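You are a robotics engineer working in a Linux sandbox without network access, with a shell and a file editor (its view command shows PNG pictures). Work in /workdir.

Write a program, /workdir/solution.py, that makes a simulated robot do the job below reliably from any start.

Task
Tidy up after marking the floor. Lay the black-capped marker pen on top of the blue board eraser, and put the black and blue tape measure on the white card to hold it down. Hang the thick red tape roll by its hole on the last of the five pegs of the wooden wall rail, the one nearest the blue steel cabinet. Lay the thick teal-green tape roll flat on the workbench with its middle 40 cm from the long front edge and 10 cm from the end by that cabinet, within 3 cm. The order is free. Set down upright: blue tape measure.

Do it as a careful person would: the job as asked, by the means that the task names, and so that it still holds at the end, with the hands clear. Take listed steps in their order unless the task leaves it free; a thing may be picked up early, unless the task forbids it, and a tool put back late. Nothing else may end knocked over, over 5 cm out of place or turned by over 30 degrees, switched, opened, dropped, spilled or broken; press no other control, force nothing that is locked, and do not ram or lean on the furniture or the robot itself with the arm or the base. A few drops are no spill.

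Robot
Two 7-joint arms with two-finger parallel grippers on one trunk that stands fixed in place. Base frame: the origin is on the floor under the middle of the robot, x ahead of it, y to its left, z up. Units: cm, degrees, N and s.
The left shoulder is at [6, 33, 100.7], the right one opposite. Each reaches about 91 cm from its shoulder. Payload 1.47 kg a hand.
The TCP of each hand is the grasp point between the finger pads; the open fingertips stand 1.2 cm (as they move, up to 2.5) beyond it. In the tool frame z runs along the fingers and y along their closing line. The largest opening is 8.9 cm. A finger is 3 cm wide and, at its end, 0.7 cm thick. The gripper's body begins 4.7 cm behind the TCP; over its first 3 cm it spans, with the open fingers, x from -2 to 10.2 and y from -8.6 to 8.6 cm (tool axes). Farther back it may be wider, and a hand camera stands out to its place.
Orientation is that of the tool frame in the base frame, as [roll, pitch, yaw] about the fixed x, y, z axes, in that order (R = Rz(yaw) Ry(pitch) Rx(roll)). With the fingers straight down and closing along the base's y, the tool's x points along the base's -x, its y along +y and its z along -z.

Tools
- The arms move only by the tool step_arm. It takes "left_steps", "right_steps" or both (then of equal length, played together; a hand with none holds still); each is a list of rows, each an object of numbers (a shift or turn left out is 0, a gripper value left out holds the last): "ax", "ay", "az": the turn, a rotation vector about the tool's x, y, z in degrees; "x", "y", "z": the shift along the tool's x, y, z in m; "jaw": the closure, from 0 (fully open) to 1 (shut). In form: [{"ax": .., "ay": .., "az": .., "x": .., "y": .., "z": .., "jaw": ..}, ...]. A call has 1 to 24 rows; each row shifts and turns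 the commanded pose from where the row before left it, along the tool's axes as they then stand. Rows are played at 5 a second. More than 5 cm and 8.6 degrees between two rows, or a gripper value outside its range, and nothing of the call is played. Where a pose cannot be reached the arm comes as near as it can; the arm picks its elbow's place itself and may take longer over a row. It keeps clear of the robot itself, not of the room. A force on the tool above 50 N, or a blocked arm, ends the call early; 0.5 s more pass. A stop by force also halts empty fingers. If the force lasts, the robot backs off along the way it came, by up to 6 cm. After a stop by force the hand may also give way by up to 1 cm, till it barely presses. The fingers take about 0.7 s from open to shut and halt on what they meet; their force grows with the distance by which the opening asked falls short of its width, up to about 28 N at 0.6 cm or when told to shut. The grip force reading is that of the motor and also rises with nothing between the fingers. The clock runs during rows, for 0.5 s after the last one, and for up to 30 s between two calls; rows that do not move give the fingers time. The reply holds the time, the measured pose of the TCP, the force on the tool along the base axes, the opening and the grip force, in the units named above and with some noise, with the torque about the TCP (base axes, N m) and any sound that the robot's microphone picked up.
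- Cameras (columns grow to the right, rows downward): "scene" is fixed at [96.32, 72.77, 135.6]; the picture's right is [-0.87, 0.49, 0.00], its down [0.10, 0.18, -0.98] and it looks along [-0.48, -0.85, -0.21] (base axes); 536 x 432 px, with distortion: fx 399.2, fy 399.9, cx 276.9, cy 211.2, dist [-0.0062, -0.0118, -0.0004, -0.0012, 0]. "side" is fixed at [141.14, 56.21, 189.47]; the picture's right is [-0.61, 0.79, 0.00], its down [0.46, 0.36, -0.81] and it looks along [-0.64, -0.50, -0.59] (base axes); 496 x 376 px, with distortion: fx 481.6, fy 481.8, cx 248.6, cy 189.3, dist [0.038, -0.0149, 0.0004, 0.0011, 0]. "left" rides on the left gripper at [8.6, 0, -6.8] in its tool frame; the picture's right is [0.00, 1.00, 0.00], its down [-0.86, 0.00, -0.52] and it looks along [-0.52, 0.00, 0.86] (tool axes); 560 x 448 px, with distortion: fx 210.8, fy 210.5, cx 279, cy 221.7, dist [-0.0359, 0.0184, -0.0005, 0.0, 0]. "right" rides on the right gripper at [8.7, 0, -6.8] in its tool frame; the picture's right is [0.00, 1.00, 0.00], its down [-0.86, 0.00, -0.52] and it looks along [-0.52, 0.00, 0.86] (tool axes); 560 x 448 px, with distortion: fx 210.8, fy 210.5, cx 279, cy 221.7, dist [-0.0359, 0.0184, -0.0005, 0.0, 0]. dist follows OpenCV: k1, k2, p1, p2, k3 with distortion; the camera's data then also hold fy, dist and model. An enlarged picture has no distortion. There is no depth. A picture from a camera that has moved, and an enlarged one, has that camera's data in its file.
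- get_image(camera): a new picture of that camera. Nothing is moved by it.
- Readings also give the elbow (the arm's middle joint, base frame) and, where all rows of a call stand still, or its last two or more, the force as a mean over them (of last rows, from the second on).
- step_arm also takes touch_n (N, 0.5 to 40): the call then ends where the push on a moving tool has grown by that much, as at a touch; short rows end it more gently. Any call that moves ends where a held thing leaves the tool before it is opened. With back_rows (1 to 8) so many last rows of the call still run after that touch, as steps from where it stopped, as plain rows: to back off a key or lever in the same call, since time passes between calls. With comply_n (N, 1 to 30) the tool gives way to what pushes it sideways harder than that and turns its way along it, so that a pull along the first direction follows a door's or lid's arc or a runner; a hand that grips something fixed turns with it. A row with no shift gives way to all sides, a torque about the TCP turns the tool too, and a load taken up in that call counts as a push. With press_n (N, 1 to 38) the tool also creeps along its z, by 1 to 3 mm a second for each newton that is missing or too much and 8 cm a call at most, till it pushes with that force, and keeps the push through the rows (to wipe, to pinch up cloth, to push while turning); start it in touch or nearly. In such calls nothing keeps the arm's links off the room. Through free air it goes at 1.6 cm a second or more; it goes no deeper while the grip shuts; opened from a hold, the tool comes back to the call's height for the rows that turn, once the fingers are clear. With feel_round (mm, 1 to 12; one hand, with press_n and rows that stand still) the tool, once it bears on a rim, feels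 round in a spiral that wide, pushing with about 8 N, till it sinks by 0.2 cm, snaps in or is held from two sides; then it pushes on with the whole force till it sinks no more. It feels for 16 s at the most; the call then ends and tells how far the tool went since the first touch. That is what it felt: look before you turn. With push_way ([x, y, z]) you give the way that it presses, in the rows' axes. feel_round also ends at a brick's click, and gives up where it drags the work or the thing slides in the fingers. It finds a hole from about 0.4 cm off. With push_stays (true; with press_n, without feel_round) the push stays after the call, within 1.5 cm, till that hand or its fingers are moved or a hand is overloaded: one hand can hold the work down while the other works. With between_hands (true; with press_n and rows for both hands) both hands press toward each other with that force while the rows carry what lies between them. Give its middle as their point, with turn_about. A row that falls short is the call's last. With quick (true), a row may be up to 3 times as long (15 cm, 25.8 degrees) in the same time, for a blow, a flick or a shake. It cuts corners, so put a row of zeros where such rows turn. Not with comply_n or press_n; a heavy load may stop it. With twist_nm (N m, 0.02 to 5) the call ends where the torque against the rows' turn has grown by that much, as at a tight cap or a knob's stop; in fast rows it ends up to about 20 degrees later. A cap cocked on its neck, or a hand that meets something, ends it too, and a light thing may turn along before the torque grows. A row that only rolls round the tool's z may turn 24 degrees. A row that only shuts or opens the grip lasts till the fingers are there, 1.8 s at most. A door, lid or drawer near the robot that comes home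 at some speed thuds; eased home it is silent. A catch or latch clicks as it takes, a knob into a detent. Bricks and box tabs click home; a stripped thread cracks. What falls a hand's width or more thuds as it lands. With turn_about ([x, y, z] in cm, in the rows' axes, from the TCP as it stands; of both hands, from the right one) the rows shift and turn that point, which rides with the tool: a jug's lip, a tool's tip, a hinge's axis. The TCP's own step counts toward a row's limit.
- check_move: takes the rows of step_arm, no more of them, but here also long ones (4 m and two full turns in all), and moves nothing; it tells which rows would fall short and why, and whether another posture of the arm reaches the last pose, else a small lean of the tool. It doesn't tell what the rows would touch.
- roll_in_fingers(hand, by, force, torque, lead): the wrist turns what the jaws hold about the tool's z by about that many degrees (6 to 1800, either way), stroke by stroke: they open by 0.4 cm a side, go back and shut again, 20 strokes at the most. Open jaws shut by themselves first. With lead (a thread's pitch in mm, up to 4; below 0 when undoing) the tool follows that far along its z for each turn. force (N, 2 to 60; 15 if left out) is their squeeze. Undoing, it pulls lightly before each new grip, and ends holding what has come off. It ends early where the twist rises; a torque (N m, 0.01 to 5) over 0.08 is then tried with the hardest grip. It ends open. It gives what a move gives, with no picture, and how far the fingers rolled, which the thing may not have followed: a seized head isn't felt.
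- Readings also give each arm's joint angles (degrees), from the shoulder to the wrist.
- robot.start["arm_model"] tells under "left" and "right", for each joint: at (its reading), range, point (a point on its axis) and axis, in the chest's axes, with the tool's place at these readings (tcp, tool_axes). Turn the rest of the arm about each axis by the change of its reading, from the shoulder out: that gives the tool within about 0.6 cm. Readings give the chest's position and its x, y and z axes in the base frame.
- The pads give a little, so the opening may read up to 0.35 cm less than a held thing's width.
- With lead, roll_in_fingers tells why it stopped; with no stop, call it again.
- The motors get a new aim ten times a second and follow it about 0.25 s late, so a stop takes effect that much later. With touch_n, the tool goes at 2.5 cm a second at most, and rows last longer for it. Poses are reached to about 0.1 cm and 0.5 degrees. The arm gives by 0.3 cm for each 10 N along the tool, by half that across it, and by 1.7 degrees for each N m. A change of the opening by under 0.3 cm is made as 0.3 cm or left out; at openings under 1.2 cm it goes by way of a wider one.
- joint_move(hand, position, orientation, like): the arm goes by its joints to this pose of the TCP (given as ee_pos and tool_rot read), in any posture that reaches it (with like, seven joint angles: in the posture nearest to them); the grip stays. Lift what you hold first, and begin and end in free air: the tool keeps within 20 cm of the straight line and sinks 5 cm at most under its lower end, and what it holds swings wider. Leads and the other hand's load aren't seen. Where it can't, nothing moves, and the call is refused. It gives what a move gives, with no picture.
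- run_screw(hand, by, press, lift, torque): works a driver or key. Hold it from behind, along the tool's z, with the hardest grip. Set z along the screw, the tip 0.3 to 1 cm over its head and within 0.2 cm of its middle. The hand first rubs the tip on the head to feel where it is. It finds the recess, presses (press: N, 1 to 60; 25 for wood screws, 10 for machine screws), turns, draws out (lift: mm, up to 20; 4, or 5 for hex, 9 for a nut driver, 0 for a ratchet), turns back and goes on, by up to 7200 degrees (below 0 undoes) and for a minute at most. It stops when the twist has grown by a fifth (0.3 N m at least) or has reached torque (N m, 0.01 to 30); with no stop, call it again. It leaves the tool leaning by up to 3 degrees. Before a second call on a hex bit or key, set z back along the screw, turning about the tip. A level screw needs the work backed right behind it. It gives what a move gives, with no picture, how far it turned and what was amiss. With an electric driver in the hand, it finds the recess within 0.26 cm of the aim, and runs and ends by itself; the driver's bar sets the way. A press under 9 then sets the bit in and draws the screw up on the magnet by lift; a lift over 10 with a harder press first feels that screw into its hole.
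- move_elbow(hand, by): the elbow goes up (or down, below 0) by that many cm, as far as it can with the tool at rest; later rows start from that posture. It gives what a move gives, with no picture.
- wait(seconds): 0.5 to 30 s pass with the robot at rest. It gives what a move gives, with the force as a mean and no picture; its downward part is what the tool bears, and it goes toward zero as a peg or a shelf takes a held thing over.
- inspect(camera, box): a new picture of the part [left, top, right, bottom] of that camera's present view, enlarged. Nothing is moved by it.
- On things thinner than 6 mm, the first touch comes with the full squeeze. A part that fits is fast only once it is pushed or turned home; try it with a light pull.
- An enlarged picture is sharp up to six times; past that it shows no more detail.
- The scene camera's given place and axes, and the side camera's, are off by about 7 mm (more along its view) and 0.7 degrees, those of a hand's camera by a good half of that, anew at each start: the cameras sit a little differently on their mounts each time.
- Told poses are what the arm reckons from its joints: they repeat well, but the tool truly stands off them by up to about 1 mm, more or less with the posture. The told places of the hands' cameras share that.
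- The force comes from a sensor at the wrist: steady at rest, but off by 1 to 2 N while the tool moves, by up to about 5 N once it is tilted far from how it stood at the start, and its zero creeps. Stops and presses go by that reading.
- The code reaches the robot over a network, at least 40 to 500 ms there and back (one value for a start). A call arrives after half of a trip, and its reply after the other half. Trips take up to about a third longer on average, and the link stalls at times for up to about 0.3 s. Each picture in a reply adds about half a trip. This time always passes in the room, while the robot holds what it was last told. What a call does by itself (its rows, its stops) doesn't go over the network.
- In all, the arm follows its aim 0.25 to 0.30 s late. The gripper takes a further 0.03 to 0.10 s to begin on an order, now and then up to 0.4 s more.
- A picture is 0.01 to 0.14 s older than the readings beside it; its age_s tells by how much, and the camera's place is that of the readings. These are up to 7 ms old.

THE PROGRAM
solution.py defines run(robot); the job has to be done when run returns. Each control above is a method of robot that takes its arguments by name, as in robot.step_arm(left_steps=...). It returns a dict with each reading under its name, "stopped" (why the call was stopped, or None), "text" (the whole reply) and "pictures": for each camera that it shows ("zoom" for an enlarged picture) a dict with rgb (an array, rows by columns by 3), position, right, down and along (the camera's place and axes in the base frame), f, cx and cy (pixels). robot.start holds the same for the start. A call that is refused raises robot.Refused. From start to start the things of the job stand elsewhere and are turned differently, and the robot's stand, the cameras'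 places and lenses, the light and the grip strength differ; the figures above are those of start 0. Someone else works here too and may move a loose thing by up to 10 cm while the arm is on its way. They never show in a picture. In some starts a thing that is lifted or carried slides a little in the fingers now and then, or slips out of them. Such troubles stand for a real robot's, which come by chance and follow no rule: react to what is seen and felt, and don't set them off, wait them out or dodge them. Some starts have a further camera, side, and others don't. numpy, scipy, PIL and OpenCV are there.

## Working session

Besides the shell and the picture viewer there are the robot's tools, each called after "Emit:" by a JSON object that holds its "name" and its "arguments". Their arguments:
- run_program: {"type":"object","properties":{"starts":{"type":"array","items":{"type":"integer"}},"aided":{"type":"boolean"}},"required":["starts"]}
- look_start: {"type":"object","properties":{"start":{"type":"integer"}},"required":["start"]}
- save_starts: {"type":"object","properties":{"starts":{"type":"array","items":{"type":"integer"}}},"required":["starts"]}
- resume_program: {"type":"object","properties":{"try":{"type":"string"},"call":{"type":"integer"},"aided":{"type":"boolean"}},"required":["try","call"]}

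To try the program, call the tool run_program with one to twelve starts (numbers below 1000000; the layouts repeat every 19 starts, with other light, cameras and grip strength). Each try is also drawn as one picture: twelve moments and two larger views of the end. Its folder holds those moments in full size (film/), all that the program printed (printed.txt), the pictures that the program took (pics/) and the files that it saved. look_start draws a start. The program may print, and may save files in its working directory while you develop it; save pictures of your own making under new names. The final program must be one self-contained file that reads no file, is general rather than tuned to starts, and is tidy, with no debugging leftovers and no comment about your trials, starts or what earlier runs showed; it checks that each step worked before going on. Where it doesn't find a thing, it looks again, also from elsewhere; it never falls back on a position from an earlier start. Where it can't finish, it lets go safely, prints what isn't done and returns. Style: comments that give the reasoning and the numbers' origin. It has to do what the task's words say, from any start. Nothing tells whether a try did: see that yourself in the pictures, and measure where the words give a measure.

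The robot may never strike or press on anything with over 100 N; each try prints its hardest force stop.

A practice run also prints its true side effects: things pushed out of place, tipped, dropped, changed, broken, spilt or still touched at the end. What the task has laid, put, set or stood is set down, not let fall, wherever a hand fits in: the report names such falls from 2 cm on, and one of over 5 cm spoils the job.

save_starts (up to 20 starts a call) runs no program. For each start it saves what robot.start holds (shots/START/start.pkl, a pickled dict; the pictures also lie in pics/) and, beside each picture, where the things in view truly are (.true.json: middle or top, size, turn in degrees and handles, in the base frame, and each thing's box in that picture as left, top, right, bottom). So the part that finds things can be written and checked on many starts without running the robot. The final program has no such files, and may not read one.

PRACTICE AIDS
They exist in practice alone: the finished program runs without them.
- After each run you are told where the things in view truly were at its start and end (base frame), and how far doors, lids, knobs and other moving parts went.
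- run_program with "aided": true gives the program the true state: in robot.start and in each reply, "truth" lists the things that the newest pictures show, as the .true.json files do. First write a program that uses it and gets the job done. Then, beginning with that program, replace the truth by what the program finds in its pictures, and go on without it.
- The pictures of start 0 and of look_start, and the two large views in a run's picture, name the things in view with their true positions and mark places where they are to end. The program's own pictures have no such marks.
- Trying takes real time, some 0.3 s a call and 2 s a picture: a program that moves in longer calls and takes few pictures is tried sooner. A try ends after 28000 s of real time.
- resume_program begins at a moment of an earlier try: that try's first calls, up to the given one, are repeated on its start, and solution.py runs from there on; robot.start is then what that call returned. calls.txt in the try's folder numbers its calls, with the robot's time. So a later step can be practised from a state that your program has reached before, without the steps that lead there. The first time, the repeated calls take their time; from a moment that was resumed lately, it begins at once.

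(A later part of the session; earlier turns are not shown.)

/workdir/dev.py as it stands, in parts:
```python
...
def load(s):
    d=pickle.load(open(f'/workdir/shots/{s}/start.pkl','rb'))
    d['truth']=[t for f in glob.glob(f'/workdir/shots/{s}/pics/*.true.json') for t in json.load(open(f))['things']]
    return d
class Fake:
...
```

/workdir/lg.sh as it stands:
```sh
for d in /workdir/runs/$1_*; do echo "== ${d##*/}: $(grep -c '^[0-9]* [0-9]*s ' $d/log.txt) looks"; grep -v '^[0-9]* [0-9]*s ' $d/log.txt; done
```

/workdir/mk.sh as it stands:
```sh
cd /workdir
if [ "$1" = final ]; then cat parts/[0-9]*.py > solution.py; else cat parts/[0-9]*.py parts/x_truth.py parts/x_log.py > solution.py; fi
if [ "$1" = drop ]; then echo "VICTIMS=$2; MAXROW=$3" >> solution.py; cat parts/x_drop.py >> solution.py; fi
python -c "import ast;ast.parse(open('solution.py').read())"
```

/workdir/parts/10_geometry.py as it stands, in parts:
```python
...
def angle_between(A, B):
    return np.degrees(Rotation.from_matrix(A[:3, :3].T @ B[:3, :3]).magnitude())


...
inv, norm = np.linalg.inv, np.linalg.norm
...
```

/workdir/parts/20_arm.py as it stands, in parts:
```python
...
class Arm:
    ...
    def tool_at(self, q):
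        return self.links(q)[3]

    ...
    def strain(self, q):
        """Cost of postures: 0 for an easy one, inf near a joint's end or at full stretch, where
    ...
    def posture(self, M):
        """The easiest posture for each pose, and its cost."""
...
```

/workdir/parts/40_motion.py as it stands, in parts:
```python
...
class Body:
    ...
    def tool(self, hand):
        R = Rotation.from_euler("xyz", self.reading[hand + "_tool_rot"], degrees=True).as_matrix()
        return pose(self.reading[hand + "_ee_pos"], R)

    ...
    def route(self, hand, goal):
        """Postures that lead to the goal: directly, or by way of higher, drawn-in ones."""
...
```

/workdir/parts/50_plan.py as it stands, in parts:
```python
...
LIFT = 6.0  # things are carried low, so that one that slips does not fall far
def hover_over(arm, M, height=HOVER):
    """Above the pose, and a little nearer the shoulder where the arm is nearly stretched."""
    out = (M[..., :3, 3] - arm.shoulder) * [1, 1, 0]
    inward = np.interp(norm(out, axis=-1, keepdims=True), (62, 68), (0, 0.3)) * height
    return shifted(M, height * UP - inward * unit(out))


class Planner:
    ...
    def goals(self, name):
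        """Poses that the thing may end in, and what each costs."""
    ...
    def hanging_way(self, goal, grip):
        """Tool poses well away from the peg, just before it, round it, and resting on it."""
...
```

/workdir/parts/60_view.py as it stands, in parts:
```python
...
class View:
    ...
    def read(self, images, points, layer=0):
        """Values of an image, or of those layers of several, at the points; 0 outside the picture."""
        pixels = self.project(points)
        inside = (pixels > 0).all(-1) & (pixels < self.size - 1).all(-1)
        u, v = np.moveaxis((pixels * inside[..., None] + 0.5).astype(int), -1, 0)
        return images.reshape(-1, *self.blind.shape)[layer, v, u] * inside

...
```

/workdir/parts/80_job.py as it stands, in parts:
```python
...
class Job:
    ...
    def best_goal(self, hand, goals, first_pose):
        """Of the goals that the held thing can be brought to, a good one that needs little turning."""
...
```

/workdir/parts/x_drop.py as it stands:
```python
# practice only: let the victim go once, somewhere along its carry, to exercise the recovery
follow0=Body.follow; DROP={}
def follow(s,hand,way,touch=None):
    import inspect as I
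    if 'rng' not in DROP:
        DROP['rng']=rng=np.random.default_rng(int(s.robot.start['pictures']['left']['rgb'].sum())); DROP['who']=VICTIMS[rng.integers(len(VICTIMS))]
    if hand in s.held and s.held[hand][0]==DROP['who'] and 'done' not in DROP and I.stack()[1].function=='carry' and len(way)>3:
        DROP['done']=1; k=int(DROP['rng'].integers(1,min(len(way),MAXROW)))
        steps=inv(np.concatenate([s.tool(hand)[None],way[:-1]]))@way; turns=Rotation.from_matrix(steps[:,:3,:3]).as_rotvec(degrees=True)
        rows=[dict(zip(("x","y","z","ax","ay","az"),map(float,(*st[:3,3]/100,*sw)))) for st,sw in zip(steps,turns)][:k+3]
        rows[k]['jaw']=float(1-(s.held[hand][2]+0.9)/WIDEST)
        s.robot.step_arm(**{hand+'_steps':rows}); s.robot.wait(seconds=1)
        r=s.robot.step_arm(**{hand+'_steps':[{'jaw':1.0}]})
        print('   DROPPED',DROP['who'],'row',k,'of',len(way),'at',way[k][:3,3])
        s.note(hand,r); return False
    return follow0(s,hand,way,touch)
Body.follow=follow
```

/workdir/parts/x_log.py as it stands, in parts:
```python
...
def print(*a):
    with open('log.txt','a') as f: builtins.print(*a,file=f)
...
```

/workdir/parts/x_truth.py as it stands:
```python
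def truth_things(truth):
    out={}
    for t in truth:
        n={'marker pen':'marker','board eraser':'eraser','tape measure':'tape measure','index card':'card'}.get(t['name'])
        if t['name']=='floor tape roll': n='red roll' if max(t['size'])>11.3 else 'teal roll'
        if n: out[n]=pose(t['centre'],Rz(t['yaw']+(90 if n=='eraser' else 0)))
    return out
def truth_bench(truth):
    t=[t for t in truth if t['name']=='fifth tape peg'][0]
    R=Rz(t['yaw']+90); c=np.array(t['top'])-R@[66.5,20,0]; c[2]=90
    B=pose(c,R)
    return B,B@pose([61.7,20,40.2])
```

Emit:
{"name": "run_program", "arguments": {"starts": [72,73,74,75,76,77,78,79,80,81], "aided": true}}

```text
start 72: the program ran to its end; ended at 268 s after 140 calls; force stops 0; side effects: none; picture: runs/020_start72/film.png
truly, at the start (base frame, cm): marker pen middle [39.5, -1.7, 90.9], turned -160.0 degrees; board eraser middle [47.2, -13.3, 91.5], turned 49.0 degrees; tape measure middle [80.6, -22.5, 93.3], turned -99.0 degrees; index card middle [70.7, -6.8, 90.1], turned 109.0 degrees; floor tape roll middle [67.2, -24.7, 92.5], turned -45.0 degrees; fifth tape peg top [93.0, -36.4, 130.6], turned -135.0 degrees; floor tape roll middle [55.2, 9.2, 92.5], turned -89.0 degrees
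truly, at the end (base frame, cm): marker pen middle [47.2, -13.4, 93.9], turned 138.0 degrees; board eraser middle [47.1, -13.5, 91.5], turned 48.0 degrees; tape measure middle [70.8, -6.8, 93.6], turned -71.0 degrees; index card middle [70.7, -6.8, 90.1], turned 109.0 degrees; floor tape roll middle [92.4, -35.8, 127.0], turned 54.0 degrees; fifth tape peg top [93.0, -36.4, 130.6], turned -135.0 degrees; floor tape roll middle [67.5, -24.3, 92.5], turned -149.0 degrees; rubber stamp middle [48.1, -41.0, 93.8], turned -135.0 degrees; lid middle [55.2, -73.5, 108.3], turned 135.0 degrees; first aid cabinet door middle [43.6, -77.6, 148.0], turned to 0.0 degrees (shut 0.0, open 105.0)
truly, parts that move: first aid cabinet door turns from 0 (shut) to 105 (open) degrees: 0 at the start, 0 to 0 on the way, 0 at the end; top drawer slides from 0 (shut) to 455 (open) mm: 0 at the start, 0 to 0 on the way, 0 at the end; second drawer slides from 0 (shut) to 455 (open) mm: 0 at the start, 0 to 0 on the way, 0 at the end; equipment cleaner bottle trigger turns from 0 (shut) to 20 (open) degrees: -0 at the start, -0 to -0 on the way, -0 at the end

start 73: the program ran to its end; ended at 181 s after 109 calls; force stops 0; side effects: none; picture: runs/020_start73/film.png
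truly, at the start (base frame, cm): marker pen middle [22.7, 26.7, 90.9], turned 66.0 degrees; board eraser middle [36.5, 24.1, 91.5], turned -180.0 degrees; tape measure middle [55.6, 21.9, 93.3], turned -172.0 degrees; index card middle [45.8, 34.1, 90.1], turned -164.0 degrees; floor tape roll middle [61.5, 35.1, 92.5], turned -16.0 degrees; fifth tape peg top [86.5, 35.0, 130.6], turned -90.0 degrees; floor tape roll middle [44.7, 52.9, 92.5], turned 177.0 degrees; workbench top top [70.0, 127.5, 90.0], turned -180.0 degrees
truly, at the end (base frame, cm): marker pen middle [36.5, 24.0, 93.9], turned 90.0 degrees; board eraser middle [36.5, 24.1, 91.5], turned -180.0 degrees; tape measure middle [45.8, 34.1, 93.6], turned -164.0 degrees; index card middle [45.8, 34.1, 90.1], turned -163.0 degrees; floor tape roll middle [85.5, 35.0, 127.0], turned 81.0 degrees; fifth tape peg top [86.5, 35.0, 130.6], turned -90.0 degrees; floor tape roll middle [60.6, 24.9, 92.5], turned 180.0 degrees
truly, parts that move: equipment cleaner bottle trigger turns from 0 (shut) to 20 (open) degrees: -0 at the start, -0 to -0 on the way, -0 at the end; second drawer slides from 0 (shut) to 455 (open) mm: 0 at the start, 0 to 0 on the way, 0 at the end

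start 74: the program ran to its end; ended at 313 s after 143 calls; force stops 0; side effects: none; picture: runs/020_start74/film.png
truly, at the start (base frame, cm): marker pen middle [22.8, 30.6, 90.9], turned 111.0 degrees; board eraser middle [36.5, 34.1, 91.5], turned -180.0 degrees; tape measure middle [45.4, 29.7, 93.3], turned -111.0 degrees; index card middle [44.3, 51.9, 90.1], turned 174.0 degrees; floor tape roll middle [61.6, 33.0, 92.5], turned -151.0 degrees; fifth tape peg top [86.5, 45.0, 130.6], turned -90.0 degrees; floor tape roll middle [27.9, 47.3, 92.5], turned -3.0 degrees
truly, at the end (base frame, cm): marker pen middle [32.6, 35.7, 91.0], turned 89.0 degrees; board eraser middle [36.5, 34.1, 91.5], turned -180.0 degrees; tape measure middle [44.2, 52.0, 93.6], turned -35.0 degrees; index card middle [44.3, 51.9, 90.1], turned 174.0 degrees; floor tape roll middle [85.3, 45.0, 127.0], turned -102.0 degrees; fifth tape peg top [86.5, 45.0, 130.6], turned -90.0 degrees; floor tape roll middle [60.3, 35.3, 92.5], turned -96.0 degrees
truly, parts that move: equipment cleaner bottle trigger turns from 0 (shut) to 20 (open) degrees: -0 at the start, -0 to -0 on the way, -0 at the end; first aid cabinet door turns from 0 (shut) to 105 (open) degrees: 0 at the start, 0 to 0 on the way, 0 at the end

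start 75: the program ran to its end; ended at 222 s after 122 calls; force stops 0; side effects: none; picture: runs/020_start75/film.png
truly, at the start (base frame, cm): marker pen middle [40.9, 5.8, 90.9], turned -61.0 degrees; board eraser middle [51.4, -8.3, 91.5], turned 80.0 degrees; tape measure middle [77.8, -8.9, 93.3], turned -41.0 degrees; index card middle [68.7, 2.8, 90.1], turned 35.0 degrees; floor tape roll middle [71.1, -18.2, 92.5], turned 177.0 degrees; fifth tape peg top [93.0, -29.3, 130.6], turned -135.0 degrees; floor tape roll middle [58.9, 15.8, 92.5], turned 41.0 degrees; workbench top top [146.7, 47.7, 90.0], turned 135.0 degrees
truly, at the end (base frame, cm): marker pen middle [51.4, -8.6, 93.9], turned -10.0 degrees; board eraser middle [51.4, -8.3, 91.5], turned 80.0 degrees; tape measure middle [69.8, 2.8, 93.6], turned 12.0 degrees; index card middle [68.7, 2.8, 90.1], turned 35.0 degrees; floor tape roll middle [92.1, -28.5, 127.0], turned -125.0 degrees; fifth tape peg top [93.0, -29.3, 130.6], turned -135.0 degrees; floor tape roll middle [67.1, -17.4, 92.5], turned 9.0 degrees; first aid cabinet door middle [43.6, -70.5, 148.0], turned to 0.0 degrees (shut 0.0, open 105.0); lid middle [55.2, -66.5, 108.3], turned 135.0 degrees; rubber stamp middle [48.1, -33.9, 93.8], turned -135.0 degrees; drink bottle middle [55.2, -66.5, 99.4], turned 135.0 degrees
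truly, parts that move: first aid cabinet door turns from 0 (shut) to 105 (open) degrees: 0 at the start, 0 to 0 on the way, 0 at the end; top drawer slides from 0 (shut) to 455 (open) mm: 0 at the start, 0 to 0 on the way, 0 at the end; equipment cleaner bottle trigger turns from 0 (shut) to 20 (open) degrees: -0 at the start, -0 to -0 on the way, -0 at the end; second drawer slides from 0 (shut) to 455 (open) mm: 0 at the start, 0 to 0 on the way, 0 at the end

start 76: the program ran to its end; ended at 262 s after 122 calls; force stops 0; side effects: none; picture: runs/020_start76/film.png
truly, at the start (base frame, cm): marker pen middle [38.2, 1.7, 90.9], turned 46.0 degrees; board eraser middle [46.4, -5.2, 91.5], turned 135.0 degrees; tape measure middle [56.1, -22.0, 93.3], turned 176.0 degrees; index card middle [69.0, 4.9, 90.1], turned -106.0 degrees; floor tape roll middle [72.6, -16.8, 92.5], turned -172.0 degrees; fifth tape peg top [89.4, -32.9, 130.6], turned -135.0 degrees; floor tape roll middle [49.3, 11.4, 92.5], turned 128.0 degrees
truly, at the end (base frame, cm): marker pen middle [46.2, -5.8, 93.9], turned 47.0 degrees; board eraser middle [46.1, -5.6, 91.5], turned 135.0 degrees; tape measure middle [69.1, 5.1, 93.6], turned 74.0 degrees; index card middle [69.0, 4.9, 90.1], turned -106.0 degrees; floor tape roll middle [88.6, -32.0, 127.0], turned -133.0 degrees; fifth tape peg top [89.4, -32.9, 130.6], turned -135.0 degrees; floor tape roll middle [63.6, -21.1, 92.5], turned 80.0 degrees; lid middle [51.6, -70.0, 108.3], turned 135.0 degrees; first aid cabinet door middle [40.0, -74.1, 148.0], turned to 0.0 degrees (shut 0.0, open 105.0); rubber stamp middle [44.5, -37.5, 93.8], turned -135.0 degrees; drink bottle middle [51.6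, -70.0, 99.4], turned 135.0 degrees
truly, parts that move: first aid cabinet door turns from 0 (shut) to 105 (open) degrees: 0 at the start, 0 to 0 on the way, 0 at the end; top drawer slides from 0 (shut) to 455 (open) mm: 0 at the start, 0 to 0 on the way, 0 at the end; equipment cleaner bottle trigger turns from 0 (shut) to 20 (open) degrees: -0 at the start, -0 to -0 on the way, -0 at the end; second drawer slides from 0 (shut) to 455 (open) mm: 0 at the start, 0 to 0 on the way, 0 at the end

start 77: the program ran to its end; ended at 213 s after 122 calls; force stops 0; side effects: none; picture: runs/020_start77/film.png
truly, at the start (base frame, cm): marker pen middle [41.7, 4.1, 90.9], turned -141.0 degrees; board eraser middle [49.8, -14.4, 91.5], turned -173.0 degrees; tape measure middle [59.6, -9.0, 93.3], turned 110.0 degrees; index card middle [71.1, 4.1, 90.1], turned 104.0 degrees; floor tape roll middle [68.2, -20.1, 92.5], turned 122.0 degrees; fifth tape peg top [89.4, -32.9, 130.6], turned -135.0 degrees; floor tape roll middle [55.3, 13.4, 92.5], turned 26.0 degrees; workbench top top [143.2, 44.2, 90.0], turned 135.0 degrees; rubber stamp middle [44.5, -37.5, 93.8], turned -135.0 degrees; lid middle [51.6, -70.0, 108.3], turned 135.0 degrees
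truly, at the end (base frame, cm): marker pen middle [49.6, -15.0, 93.8], turned -85.0 degrees; board eraser middle [49.8, -14.4, 91.5], turned -173.0 degrees; tape measure middle [71.1, 4.1, 93.6], turned 119.0 degrees; index card middle [71.1, 4.1, 90.1], turned 104.0 degrees; floor tape roll middle [88.4, -31.9, 127.0], turned 48.0 degrees; fifth tape peg top [89.4, -32.9, 130.6], turned -135.0 degrees; floor tape roll middle [63.8, -21.2, 92.5], turned -19.0 degrees; lid middle [51.6, -70.0, 108.3], turned 135.0 degrees; first aid cabinet door middle [40.0, -74.1, 148.0], turned to 0.0 degrees (shut 0.0, open 105.0); rubber stamp middle [44.5, -37.5, 93.8], turned -135.0 degrees; drink bottle middle [51.6, -70.0, 99.4], turned 135.0 degrees
truly, parts that move: first aid cabinet door turns from 0 (shut) to 105 (open) degrees: 0 at the start, 0 to 0 on the way, 0 at the end; top drawer slides from 0 (shut) to 455 (open) mm: 0 at the start, 0 to 0 on the way, 0 at the end; kitchen scale tare button slides from 0 (shut) to 2 (open) mm: -0 at the start, -0 to -0 on the way, -0 at the end; second drawer slides from 0 (shut) to 455 (open) mm: 0 at the start, 0 to 0 on the way, 0 at the end; equipment cleaner bottle trigger turns from 0 (shut) to 20 (open) degrees: -0 at the start, -0 to -0 on the way, -0 at the end

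start 78: the program ran to its end; ended at 214 s after 114 calls; force stops 0; side effects: none; picture: runs/020_start78/film.png
truly, at the start (base frame, cm): marker pen middle [26.4, 25.0, 90.9], turned -101.0 degrees; board eraser middle [34.5, 30.2, 91.5], turned -6.0 degrees; tape measure middle [46.7, 34.0, 93.3], turned 117.0 degrees; index card middle [45.7, 53.6, 90.1], turned 128.0 degrees; floor tape roll middle [63.3, 32.6, 92.5], turned 61.0 degrees; fifth tape peg top [86.5, 40.0, 130.6], turned -90.0 degrees; floor tape roll middle [27.8, 45.1, 92.5], turned 13.0 degrees
truly, at the end (base frame, cm): marker pen middle [30.4, 27.4, 90.9], turned -96.0 degrees; board eraser middle [34.5, 30.2, 91.5], turned -6.0 degrees; tape measure middle [45.8, 53.6, 93.6], turned 127.0 degrees; index card middle [45.7, 53.6, 90.1], turned 128.0 degrees; floor tape roll middle [85.2, 40.0, 127.0], turned 89.0 degrees; fifth tape peg top [86.5, 40.0, 130.6], turned -90.0 degrees; floor tape roll middle [60.1, 29.9, 92.5], turned -59.0 degrees
truly, parts that move: first aid cabinet door turns from 0 (shut) to 105 (open) degrees: 0 at the start, 0 to 0 on the way, 0 at the end; top drawer slides from 0 (shut) to 455 (open) mm: 0 at the start, 0 to 0 on the way, 0 at the end

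start 79: the program ran to its end; ended at 247 s after 123 calls; force stops 0; side effects: none; picture: runs/020_start79/film.png
truly, at the start (base frame, cm): marker pen middle [36.5, 2.4, 90.9], turned -130.0 degrees; board eraser middle [52.0, 1.2, 91.5], turned 16.0 degrees; tape measure middle [50.4, -14.2, 93.3], turned -160.0 degrees; index card middle [69.6, 5.8, 90.1], turned -50.0 degrees; floor tape roll middle [70.1, -14.7, 92.5], turned 176.0 degrees; fifth tape peg top [89.4, -32.9, 130.6], turned -135.0 degrees; floor tape roll middle [55.8, 19.7, 92.5], turned 57.0 degrees; workbench top top [143.2, 44.2, 90.0], turned 135.0 degrees
truly, at the end (base frame, cm): marker pen middle [52.0, 1.6, 93.8], turned -74.0 degrees; board eraser middle [52.0, 1.2, 91.5], turned 16.0 degrees; tape measure middle [69.8, 5.7, 93.6], turned 174.0 degrees; index card middle [69.6, 5.8, 90.1], turned -50.0 degrees; floor tape roll middle [88.1, -31.5, 127.0], turned -139.0 degrees; fifth tape peg top [89.4, -32.9, 130.6], turned -135.0 degrees; floor tape roll middle [63.4, -21.3, 92.5], turned 0.0 degrees; lid middle [51.6, -70.0, 108.3], turned 135.0 degrees; first aid cabinet door middle [40.0, -74.1, 148.0], turned to 0.0 degrees (shut 0.0, open 105.0); rubber stamp middle [44.5, -37.5, 93.8], turned -135.0 degrees; drink bottle middle [51.6, -70.0, 99.4], turned 135.0 degrees
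truly, parts that move: first aid cabinet door turns from 0 (shut) to 105 (open) degrees: 0 at the start, 0 to 0 on the way, 0 at the end; top drawer slides from 0 (shut) to 455 (open) mm: 0 at the start, 0 to 0 on the way, 0 at the end; second drawer slides from 0 (shut) to 455 (open) mm: 0 at the start, 0 to 0 on the way, 0 at the end

start 80: the program ran to its end; ended at 219 s after 127 calls; force stops 0; side effects: none; picture: runs/020_start80/film.png
truly, at the start (base frame, cm): marker pen middle [32.5, -5.3, 90.9], turned -54.0 degrees; board eraser middle [44.8, -16.3, 91.5], turned -136.0 degrees; tape measure middle [56.0, -11.3, 93.3], turned -77.0 degrees; index card middle [73.4, -16.4, 90.1], turned -120.0 degrees; floor tape roll middle [58.4, -28.6, 92.5], turned -78.0 degrees; fifth tape peg top [85.9, -36.4, 130.6], turned -135.0 degrees; floor tape roll middle [43.8, 6.2, 92.5], turned 141.0 degrees; workbench top top [139.7, 40.7, 90.0], turned 135.0 degrees
truly, at the end (base frame, cm): marker pen middle [44.1, -16.0, 93.8], turned -38.0 degrees; board eraser middle [44.7, -16.6, 91.5], turned -133.0 degrees; tape measure middle [73.3, -16.2, 93.6], turned -44.0 degrees; index card middle [73.4, -16.4, 90.1], turned -120.0 degrees; floor tape roll middle [85.1, -35.6, 127.0], turned -137.0 degrees; fifth tape peg top [85.9, -36.4, 130.6], turned -135.0 degrees; floor tape roll middle [60.2, -24.8, 92.5], turned 142.0 degrees; workbench top top [139.7, 40.7, 90.0], turned 135.0 degrees; lid middle [48.1, -73.5, 108.3], turned 135.0 degrees; rubber stamp middle [41.0, -41.0, 93.8], turned -135.0 degrees; first aid cabinet door middle [36.5, -77.6, 148.0], turned to 0.0 degrees (shut 0.0, open 105.0); drink bottle middle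 [48.1, -73.5, 99.4], turned 135.0 degrees
truly, parts that move: top drawer slides from 0 (shut) to 455 (open) mm: 0 at the start, 0 to 0 on the way, 0 at the end; equipment cleaner bottle trigger turns from 0 (shut) to 20 (open) degrees: -0 at the start, -0 to -0 on the way, -0 at the end; second drawer slides from 0 (shut) to 455 (open) mm: 0 at the start, 0 to 0 on the way, 0 at the end; first aid cabinet door turns from 0 (shut) to 105 (open) degrees: 0 at the start, 0 to 0 on the way, 0 at the end

start 81: the program ran to its end; ended at 208 s after 117 calls; force stops 0; side effects: none; picture: runs/020_start81/film.png
truly, at the start (base frame, cm): marker pen middle [39.2, 2.8, 90.9], turned -27.0 degrees; board eraser middle [47.4, -10.7, 91.5], turned 35.0 degrees; tape measure middle [69.1, -12.2, 93.3], turned -21.0 degrees; index card middle [78.8, -6.3, 90.1], turned -25.0 degrees; floor tape roll middle [63.4, -26.8, 92.5], turned -8.0 degrees; fifth tape peg top [85.9, -36.4, 130.6], turned -135.0 degrees; floor tape roll middle [52.0, 9.1, 92.5], turned -129.0 degrees; workbench top top [139.7, 40.7, 90.0], turned 135.0 degrees
truly, at the end (base frame, cm): marker pen middle [47.1, -11.2, 93.9], turned -59.0 degrees; board eraser middle [47.4, -10.7, 91.5], turned 35.0 degrees; tape measure middle [79.0, -6.3, 93.6], turned 5.0 degrees; index card middle [78.8, -6.3, 90.1], turned -25.0 degrees; floor tape roll middle [84.8, -35.4, 127.0], turned 41.0 degrees; fifth tape peg top [85.9, -36.4, 130.6], turned -135.0 degrees; floor tape roll middle [60.1, -24.5, 92.5], turned 174.0 degrees; rubber stamp middle [41.0, -41.0, 93.8], turned -135.0 degrees; lid middle [48.1, -73.5, 108.3], turned 135.0 degrees; first aid cabinet door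 middle [36.5, -77.6, 148.0], turned to 0.0 degrees (shut 0.0, open 105.0); drink bottle middle [48.1, -73.5, 99.4], turned 135.0 degrees
truly, parts that move: first aid cabinet door turns from 0 (shut) to 105 (open) degrees: 0 at the start, 0 to 0 on the way, 0 at the end; top drawer slides from 0 (shut) to 455 (open) mm: 0 at the start, 0 to 0 on the way, 0 at the end; equipment cleaner bottle trigger turns from 0 (shut) to 20 (open) degrees: -0 at the start, -0 to -0 on the way, -0 at the end; second drawer slides from 0 (shut) to 455 (open) mm: 0 at the start, 0 to 0 on the way, 0 at the end; kitchen scale tare button slides from 0 (shut) to 2 (open) mm: -0 at the start, -0 to -0 on the way, -0 at the end
```

```bash
cd /workdir && sh lg.sh 020 | cut -c1-150 | grep -v "All four"
```

```text
== 020_start72: 31 looks
   ! card ERR [0.3 0.9 0. ] 1 
   ! tape measure ERR [0.1 0.7 0. ] -10
At 82 s: the right arm fell short of its pose.
   DROPPED marker row 8 of 11 at [ 46.2 -11.  101.2]
At 220 s: the marker slipped out of the fingers.
   ! marker now at [46.   0.1 90.9] up 1
== 020_start73: 26 looks
   DROPPED red roll row 4 of 19 at [ 66.7  30.6 106.2]
At 46 s: the red roll slipped out of the fingers.
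   ! red roll now at [75.9 24.5 92.5] up 1
== 020_start74: 41 looks
   ! teal roll LOST 
   ! marker LOST
   ! teal roll now at [27.9 47.3 92.5] up 1 
   ! marker now at [23.  30.6 90.9] up 1
   stopped: stopped in row 4 (left hand): the held thing left the tool; the commanded pose is now the measured one
At 106 s: the tape measure slipped out of the fingers.
   ! tape measure now at [45.4 29.8 93.3] up 1
   stopped: stopped in row 5 (left hand): the held thing left the tool; the commanded pose is now the measured one
At 126 s: the tape measure slipped out of the fingers.
   ! tape measure now at [45.4 29.8 93.3] up 1
   ! marker LOST
At 191 s: the marker is not between the fingers.
   ! marker now at [28.9 37.3 90.9] up 1
   DROPPED marker row 2 of 4 at [ 34.6  35.1 101.2]
At 225 s: the marker slipped out of the fingers.
   ! marker now at [32.5 35.6 90.9] up 1
   ! marker LOST
   ! marker now at [32.6 35.6 90.9] up 1
At 271 s: no grip reaches the marker and its goal.
At 277 s: no grip reaches the marker and its goal.
At 282 s: no grip reaches the marker and its goal.
At 288 s: no grip reaches the marker and its goal.
At 294 s: no grip reaches the marker and its goal.
Not done: marker
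== 020_start75: 26 looks
   DROPPED teal roll row 4 of 5 at [ 53.4   6.  109. ]
At 147 s: the teal roll slipped out of the fingers.
   ! teal roll now at [59.8  1.8 92.5] up 1
== 020_start76: 26 looks
   ! tape measure ERR [-0.3 -1.2 -0. ] -6
   DROPPED teal roll row 2 of 15 at [ 55.    1.2 100. ]
At 163 s: the teal roll slipped out of the fingers.
   ! teal roll now at [52.8  4.6 92.5] up 1
== 020_start77: 26 looks
   DROPPED marker row 5 of 10 at [ 47.8  -7.1 100.6]
At 171 s: the marker slipped out of the fingers.
   ! marker now at [48.3 -4.4 90.9] up 1 
   ! marker ERR [-0.2 -0.2 -1.7] -2
   ! marker ERR [ 0.  -0.3 -1.7] -1
   ! marker ERR [ 0.1 -0.2 -1.7] 0
== 020_start78: 31 looks
   DROPPED marker row 2 of 5 at [ 30.9  24.3 100.9]
At 156 s: the marker slipped out of the fingers.
   ! marker now at [30.5 27.4 90.9] up 1
At 166 s: no grip reaches the marker and its goal.
At 169 s: no grip reaches the marker and its goal.
At 172 s: no grip reaches the marker and its goal.
At 178 s: no grip reaches the marker and its goal.
At 188 s: no grip reaches the marker and its goal.
At 199 s: no grip reaches the marker and its goal.
Not done: marker
== 020_start79: 26 looks
   DROPPED marker row 9 of 10 at [ 52.2   1.4 101.8]
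At 182 s: the marker slipped out of the fingers.
   ! marker now at [50.   2.8 93.9] up 1
   ! red roll ERR [-0.5 -0.2  0.9] 0
== 020_start80: 29 looks
   ! marker LOST
At 154 s: the marker is not between the fingers.
   ! marker now at [40.1 -0.2 90.9] up 1
   DROPPED marker row 5 of 8 at [ 44.3 -12.2 101.1]
At 175 s: the marker slipped out of the fingers.
   ! marker now at [46.1 -8.5 90.9] up 1
== 020_start81: 26 looks
   DROPPED red roll row 2 of 30 at [ 65.7 -32.  100.7]
At 62 s: the red roll slipped out of the fingers.
   ! red roll now at [ 65.4 -30.5  92.5] up 1
```

```bash
cd /workdir && sed -n 5,22p runs/020_start72/log.txt | cut -c1-160; sed -n 22,48p runs/020_start72/calls.txt | tr '\n' ';'; echo; sed -n 10,22p runs/020_start74/log.txt | cut -c1-160; cat > t20.py <<'EOF'
import sys
exec(open('dev.py').read())
st,D=pickle.load(open(sys.argv[1],'rb'))
for k in map(int,sys.argv[2:]):
    r=D[k]['reading']; h=D[k]['hand']; print(k,D[k]['tag'],r[h+'_ee_pos'],r[h+'_tool_rot'],r[h+'_joint angles'],r[h+'_opening'],r[h+'_gripper_force'])
EOF
python t20.py runs/020_start72/data.pkl 5 6 7 8 9 10 11
```

```text
2 16s find_bench/look_down right [ 48.8  -1.2 117.1]
3 33s find_peg/look_at_rail left [ 75.1 -13.3 128.1]
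4 44s find_peg/look_at_rail right [ 73.1 -26.6 136.1]
5 51s move/take right [ 62.6 -24.4 101.9]
6 59s move/take right [ 62.6 -24.8  94. ]
At 82 s: the right arm fell short of its pose.
7 86s set_aside/put right [56.3 -9.2 99.9]
8 98s set_aside/put right [ 56.3  -9.2 102.1]
9 103s move/take right [ 62.6  -7.5 101.9]
10 111s move/take right [62.7 -7.4 94. ]
11 128s move/hang right [ 75.3 -24.3 126.8]
12 146s move/hang right [ 76.7 -26.2 123.8]
13 150s move/take right [ 78.3 -22.6 102. ]
14 156s move/take right [ 80.3 -22.3  94.1]
15 162s move/put right [ 68.7  -7.5 100.2]
16 172s move/put right [ 68.2  -7.7 102.3]
17 176s move/take right [ 52.    6.4 102. ]
18 182s move/take right [52.   6.2 94.1]
22 55.5 s step_arm;23 59.3 s step_arm;24 59.4 s get_image;25 61.7 s step_arm;26 63.1 s step_arm;27 69.2 s step_arm;28 71.0 s step_arm;29 76.6 s step_arm;30 81.6 s step_arm;31 86.2 s step_arm;32 86.3 s get_image;33 88.4 s step_arm;34 90.8 s step_arm;35 93.9 s step_arm;36 94.9 s step_arm;37 96.5 s step_arm;38 98.2 s step_arm;39 98.3 s get_image;40 103.3 s joint_move;41 103.4 s get_image;42 105.7 s step_arm;43 106.9 s step_arm;44 110.7 s step_arm;45 110.8 s get_image;46 112.9 s step_arm;47 114.5 s step_arm;48 120.2 s step_arm;
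5 34s find_peg/look_at_rail left [ 64.6  40.2 124.7]
6 42s move/take left [ 61.5  28.6 102. ]
7 51s move/take left [61.6 28.3 94. ]
8 64s move/hang left [ 64.8  39.7 129.4]
9 89s move/hang left [ 66.7  40.2 126.3]
10 93s move/take left [ 45.3  30.2 102.2]
11 102s move/take left [45.2 29.5 94.1]
   stopped: stopped in row 4 (left hand): the held thing left the tool; the commanded pose is now the measured one
At 106 s: the tape measure slipped out of the fingers.
12 110s attempt/recover left [ 45.3  29.6 101. ] 
   ! tape measure now at [45.4 29.8 93.3] up 1
13 113s move/take left [ 45.4  29.8 102.2]
14 121s move/take left [45.4 29.8 94.1]
5 move/take [62.65, -24.37, 101.93] [-179.9, -0.2, -89.9] [10.8, 19.2, -2.5, 83.6, 0.7, 77.1, 98.2] 8.89 0.1
6 move/take [62.56, -24.75, 93.98] [179.8, 0.2, -90.0] [10.5, 20.8, -2.7, 94.3, 1.3, 65.0, 97.4] 5.02 0.0
7 set_aside/put [56.3, -9.22, 99.9] [180.0, 0.3, -119.8] [28.4, 15.6, -3.7, 92.1, 1.2, 72.1, 144.3] 2.28 27.8
8 set_aside/put [56.27, -9.15, 102.07] [-179.9, 0.5, -119.8] [28.5, 15.2, -3.7, 89.0, 1.2, 75.3, 144.5] 8.89 0.2
9 move/take [62.61, -7.49, 101.93] [179.6, -0.1, -29.7] [23.7, 31.2, 1.0, 65.7, -0.8, 83.4, 54.4] 8.89 0.1
10 move/take [62.7, -7.39, 93.95] [179.6, -0.1, -29.8] [23.7, 31.7, 0.9, 77.9, -0.8, 70.6, 54.6] 5.02 0.1
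11 move/hang [75.27, -24.32, 126.76] [90.1, 44.9, 53.4] [33.9, 16.7, -15.9, 84.7, -92.9, 55.1, -31.8] 2.28 28.1
```

```bash
cd /workdir && cat > solution.py <<'EOF'
def run(robot):
    s=robot.start
    print(s['text'][:900])
EOF
```

```text
(no output)
```

Emit:
{"name": "resume_program", "arguments": {"try": "020_start72", "call": 30}}

```text
start 72: the program ran to its end; ended at 79 s after 0 calls; force stops 0; side effects: spare tape is still touched; picture: runs/021_start72/film.png
truly, at the start (base frame, cm): marker pen middle [39.5, -1.7, 90.9], turned -160.0 degrees; board eraser middle [47.2, -13.3, 91.5], turned 49.0 degrees; tape measure middle [80.6, -22.5, 93.3], turned -99.0 degrees; index card middle [70.7, -6.8, 90.1], turned 109.0 degrees; floor tape roll middle [67.2, -24.7, 92.5], turned -45.0 degrees; fifth tape peg top [93.0, -36.4, 130.6], turned -135.0 degrees; floor tape roll middle [55.2, 9.2, 92.5], turned -89.0 degrees
truly, at the end (base frame, cm): marker pen middle [39.5, -1.7, 90.9], turned -160.0 degrees; board eraser middle [47.2, -13.3, 91.5], turned 49.0 degrees; tape measure middle [80.6, -22.5, 93.3], turned -99.0 degrees; index card middle [70.7, -6.8, 90.1], turned 109.0 degrees; floor tape roll middle [73.7, -15.9, 126.5], turned -44.0 degrees; fifth tape peg top [93.0, -36.4, 130.6], turned -135.0 degrees; floor tape roll middle [55.2, 9.2, 92.5], turned -89.0 degrees; rubber stamp middle [48.1, -41.0, 93.8], turned -135.0 degrees
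truly, parts that move: first aid cabinet door turns from 0 (shut) to 105 (open) degrees: 0 at the start, 0 to 0 on the way, 0 at the end; top drawer slides from 0 (shut) to 455 (open) mm: 0 at the start, 0 to 0 on the way, 0 at the end; second drawer slides from 0 (shut) to 455 (open) mm: 0 at the start, 0 to 0 on the way, 0 at the end
time_s: 78.6
left_ee_pos: [21.85, 51.88, 122.07]
left_tool_rot: [179.9, 0.0, 67.1]
left_ft_force: [0.0, -0.1, 0.0]
left_wrist_torque: [0.02, 0.01, 0.0]
left_opening: 8.89
left_gripper_force: 0.1
left_joint angles: [-46.9, -34.9, -1.7, 104.9, -0.9, 110.0, 18.5]
left_elbow: [-2.57, 23.99, 127.72]
right_ee_pos: [70.23, -17.53, 123.47]
right_tool_rot: [-103.6, -43.3, -111.7]
right_ft_force: [0.0, 0.4, -3.6]
right_wrist_torque: [-0.08, 0.11, -0.06]
right_opening: 2.28
right_gripper_force: 27.4
right_joint angles: [53.2, 10.6, -28.3, 93.1, -81.6, 54.3, 144.2]
right_elbow: [14.01, -26.5, 128.6]
right joints allow a turn about the tool's z of: [30.0, -320.0]
chest position: [0.01, -0.0, 100.7]
chest axes: [[1.0, 0.0, -0.0001], [0.0, 1.0, 0.0], [0.0001, 0.0, 1.0]]
```

```bash
cd /workdir && sh mk.sh && cat > t21.py <<'EOF'
import sys
exec(open('dev.py').read())
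st,D=pickle.load(open('runs/020_start72/data.pkl','rb')); d=D[6]
job=Job(Fake(st)); room,body=job.room,job.body; room.bench,room.peg,room.things=d['bench'],d['peg'],dict(d['after']); body.reading=dict(d['reading']); h='right'; arm=body.arms[h]
name,in_hand,w=D[7]['held'][h]; room.things.pop(name); body.held[h]=(name,in_hand,w)
up=hover_over(arm,body.tool(h),LIFT); q0=arm.posture(up)[0]; body.reading['right_joint angles']=q0*arm.sign; body.reading['right_ee_pos']=up[:3,3]; body.reading['right_opening']=w
goal,q=job.best_goal(h,job.plan.goals(name),lambda *held: job.plan.hanging_way(*held)[0])
print(arm.limits.T)
a=q0
for x in body.route(h,q):
    M=arm.tool_at(x); print('via',x,M[:3,3],Rotation.from_matrix(M[:3,:3]).as_euler('xyz',degrees=True))
    for y in np.linspace(a,x,8): print('     ',y,arm.tool_at(y)[:3,3],arm.strain(y).round(1))
    a=x
EOF
python t21.py
```

```text
[[-175. -116. -175.   -3. -175.  -95. -175.]
 [ 175.  118.  175.  181.  175.  178.  175.]]
via [ 75.9 -10.    0.   85.    0.  105.  120.4] [ 15.5   4.6 122.1] [180.    0.  -44.6]
      [ 7.6 19.2  0.7 86.8  0.  74.2 98.3] [ 62.6 -24.7 100. ] 0.0
      [ 17.4  15.    0.6  86.5   0.   78.6 101.5] [ 58.6 -16.  103.7] 0.0
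      [ 27.1  10.8   0.5  86.3   0.   83.  104.6] [ 53.1  -8.4 107.2] 0.0
      [ 36.9   6.7   0.4  86.    0.   87.4 107.8] [ 46.4  -2.3 110.6] 0.0
      [ 46.6   2.5   0.3  85.8   0.   91.8 111. ] [ 38.8   2.1 113.8] 0.0
      [ 56.4  -1.7   0.2  85.5   0.   96.2 114.1] [ 30.9   4.7 116.8] 0.0
      [ 66.1  -5.8   0.1  85.3   0.  100.6 117.3] [ 23.    5.5 119.6] 0.0
      [ 75.9 -10.    0.   85.    0.  105.  120.4] [ 15.5   4.6 122.1] 0.0
via [ 75.9  55.5 -96.1  90.6 -20.9  19.1 120.4] [ 75.2 -24.4 126.9] [ -90.   -45.  -126.6]
      [ 75.9 -10.    0.   85.    0.  105.  120.4] [ 15.5   4.6 122.1] 0.0
      [ 75.9  -0.6 -13.7  85.8  -3.   92.7 120.4] [ 29.1   7.8 116.3] 0.0
      [ 75.9   8.7 -27.5  86.6  -6.   80.5 120.4] [ 42.8   6.2 110.5] 0.2
      [ 75.9  18.1 -41.2  87.4  -9.   68.2 120.4] [ 55.    0.3 106.8] 0.4
      [ 75.9  27.4 -54.9  88.2 -12.   55.9 120.4] [ 64.8  -7.9 106.5] 0.6
      [ 75.9  36.8 -68.7  89.  -14.9  43.6 120.4] [ 71.5 -16.3 110.3] 1.0
      [ 75.9  46.1 -82.4  89.8 -17.9  31.4 120.4] [ 74.9 -22.4 117.6] 1.5
      [ 75.9  55.5 -96.1  90.6 -20.9  19.1 120.4] [ 75.2 -24.4 126.9] 2.0
```

```bash
cd /workdir && cat runs/021_start72/printed.txt | cut -c1-600 | head; cat t2.py | head -40
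```

```text
time_s: 78.6
left_ee_pos: [21.85, 51.88, 122.07]
left_tool_rot: [179.9, 0.0, 67.1]
left_ft_force: [0.0, -0.1, 0.0]
left_wrist_torque: [0.02, 0.01, 0.0]
left_opening: 8.89
left_gripper_force: 0.1
left_joint angles: [-46.9, -34.9, -1.7, 104.9, -0.9, 110.0, 18.5]
left_elbow: [-2.57, 23.99, 127.72]
right_ee_pos: [70.23, -17.53, 123.47]
exec(open('dev.py').read())
for s in range(19):
    d=load(s); room=Room(); room.things=truth_things(d['truth']); room.bench,room.peg=truth_bench(d['truth'])
    b=Body(Fake(d),room); P=Planner(b); o=[]; t=time.time()
    for n in ('red roll','tape measure','teal roll','marker'):
        gl=P.goals(n); c,h,i=P.choose(n,room.things[n],gl)
        if h is None: o.append(f'{n}: NONE'); room.things.pop(n); continue
        G=GRIPS[n]; cs=P.put_costs(h,n,G.tool[i],G.width[i],*gl); j=cs.argmin()
        tilt=np.degrees(np.arccos(-G.tool[i][2,2]))
        o.append(f'{n[:4]} {h[0]} c={c:.1f} tilt={tilt:.0f} w={G.width[i]:.1f} g={gl[1][j]:.1f}')
        room.things[n]=gl[0][j]
    print(s,' | '.join(o),round(time.time()-t,1))
```

```bash
cd /workdir && cat > solution.py <<'EOF'
def run(robot):
    s=robot.start
    print({k:s[k] for k in ('right_ee_pos','right_tool_rot','right_joint angles','stopped')}); print(s['text'][:200])
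EOF
cat >> t21.py <<'EOF'
start=body.route(h,q)[0]
way = arm.tool_at(np.linspace(start, q, 21))
most = max(max(norm(b[:3, 3] - a[:3, 3]) / 2.5, angle_between(a, b) / 6) for a, b in itertools.pairwise(way))
way = arm.tool_at(np.linspace(start, q, int(20 * most) + 2)); way[:, 2, 3] = np.maximum(way[:, 2, 3], way[[0, -1], 2, 3].min())
print(len(way)-1)
for k in range(0,len(way),4):
    qq,c=arm.posture(way[k]); print(k,way[k][:3,3],Rotation.from_matrix(way[k][:3,:3]).as_euler('xyz',degrees=True),qq,c.round(1))
EOF
python t21.py | tail -14
```

```text
      [ 75.9  46.1 -82.4  89.8 -17.9  31.4 120.4] [ 74.9 -22.4 117.6] 1.5
      [ 75.9  55.5 -96.1  90.6 -20.9  19.1 120.4] [ 75.2 -24.4 126.9] 2.0
43
0 [ 15.5   4.6 122.1] [180.    0.  -44.6] [ 75.9 -10.    0.   85.    0.  105.  120.4] 0.0
4 [ 24.3   7.2 122.1] [-178.2   -0.5  -53.8] [-24.6   4.9  96.3  74.8  -6.5 104.4 123.7] 1.9
8 [ 33.3   7.8 122.1] [-175.2   -2.5  -62.6] [ 66.2   9.3  -9.   63.6  -3.2 104.3 118.9] 0.0
12 [ 42.1   6.4 122.1] [-170.9   -5.7  -70.8] [ 52.4  18.   -0.2  52.4 -10.  104.7 119.6] 0.8
16 [ 50.4   3.1 122.1] [-165.1   -9.9  -78.4] [ 51.6  25.2  -9.3  43.9 -12.4 103.  116.9] 2.3
20 [ 57.8  -1.6 122.1] [-157.8  -14.6  -85.5] [ 51.5  28.8 -20.4  43.2 -13.5  96.5 114.1] 2.5
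24 [ 64.   -7.1 122.1] [-149.2  -19.7  -92.3] [ 46.8  27.4 -19.1  50.1 -22.9  86.3 115.7] 1.3
28 [ 68.9 -12.8 122.1] [-139.3  -25.1  -98.8] [ 44.5  25.  -21.   59.9 -32.7  74.5 119.1] 0.4
32 [ 72.5 -17.9 122.1] [-128.1  -30.6 -105.3] [ 37.5  22.  -15.4  69.2 -48.6  64.9 126.6] 0.5
36 [ 74.6 -21.8 122.1] [-115.6  -36.  -112.3] [ 64.5  29.  -59.4  79.7 -41.3  45.8 127.5] 1.1
40 [ 75.4 -24.  122.2] [-101.6  -41.3 -120. ] [ 67.1  29.4 -63.9  86.3 -60.9  39.1 142. ] 1.6
```

Emit:
{"name": "resume_program", "arguments": {"try": "020_start72", "call": 29}}

```text
start 72: the program ran to its end; ended at 74 s after 0 calls; force stops 0; side effects: spare tape is still touched; picture: runs/022_start72/film.png
truly, at the start (base frame, cm): marker pen middle [39.5, -1.7, 90.9], turned -160.0 degrees; board eraser middle [47.2, -13.3, 91.5], turned 49.0 degrees; tape measure middle [80.6, -22.5, 93.3], turned -99.0 degrees; index card middle [70.7, -6.8, 90.1], turned 109.0 degrees; floor tape roll middle [67.2, -24.7, 92.5], turned -45.0 degrees; fifth tape peg top [93.0, -36.4, 130.6], turned -135.0 degrees; floor tape roll middle [55.2, 9.2, 92.5], turned -89.0 degrees
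truly, at the end (base frame, cm): marker pen middle [39.5, -1.7, 90.9], turned -160.0 degrees; board eraser middle [47.2, -13.3, 91.5], turned 49.0 degrees; tape measure middle [80.6, -22.5, 93.3], turned -99.0 degrees; index card middle [70.7, -6.8, 90.1], turned 109.0 degrees; floor tape roll middle [61.4, -1.9, 121.4], turned -40.0 degrees; fifth tape peg top [93.0, -36.4, 130.6], turned -135.0 degrees; floor tape roll middle [55.2, 9.2, 92.5], turned -89.0 degrees
truly, parts that move: first aid cabinet door turns from 0 (shut) to 105 (open) degrees: 0 at the start, 0 to 0 on the way, 0 at the end; top drawer slides from 0 (shut) to 455 (open) mm: 0 at the start, 0 to 0 on the way, 0 at the end; second drawer slides from 0 (shut) to 455 (open) mm: 0 at the start, 0 to 0 on the way, 0 at the end
{'right_ee_pos': [56.48, -2.29, 121.74], 'right_tool_rot': [-166.4, -7.6, -83.5], 'right_joint angles': [39.3, 34.8, -5.6, 28.1, -10.3, 108.4, 113.5], 'stopped': None}
time_s: 73.5
left_ee_pos: [21.85, 51.87, 122.07]
left_tool_rot: [179.9, 0.0, 67.1]
left_ft_force: [-0.3, -0.2, 0.1]
left_wrist_torque: [0.02, -0.03, 0.01]
left_opening: 8.89
left_gripper_force: 0.1
le
```

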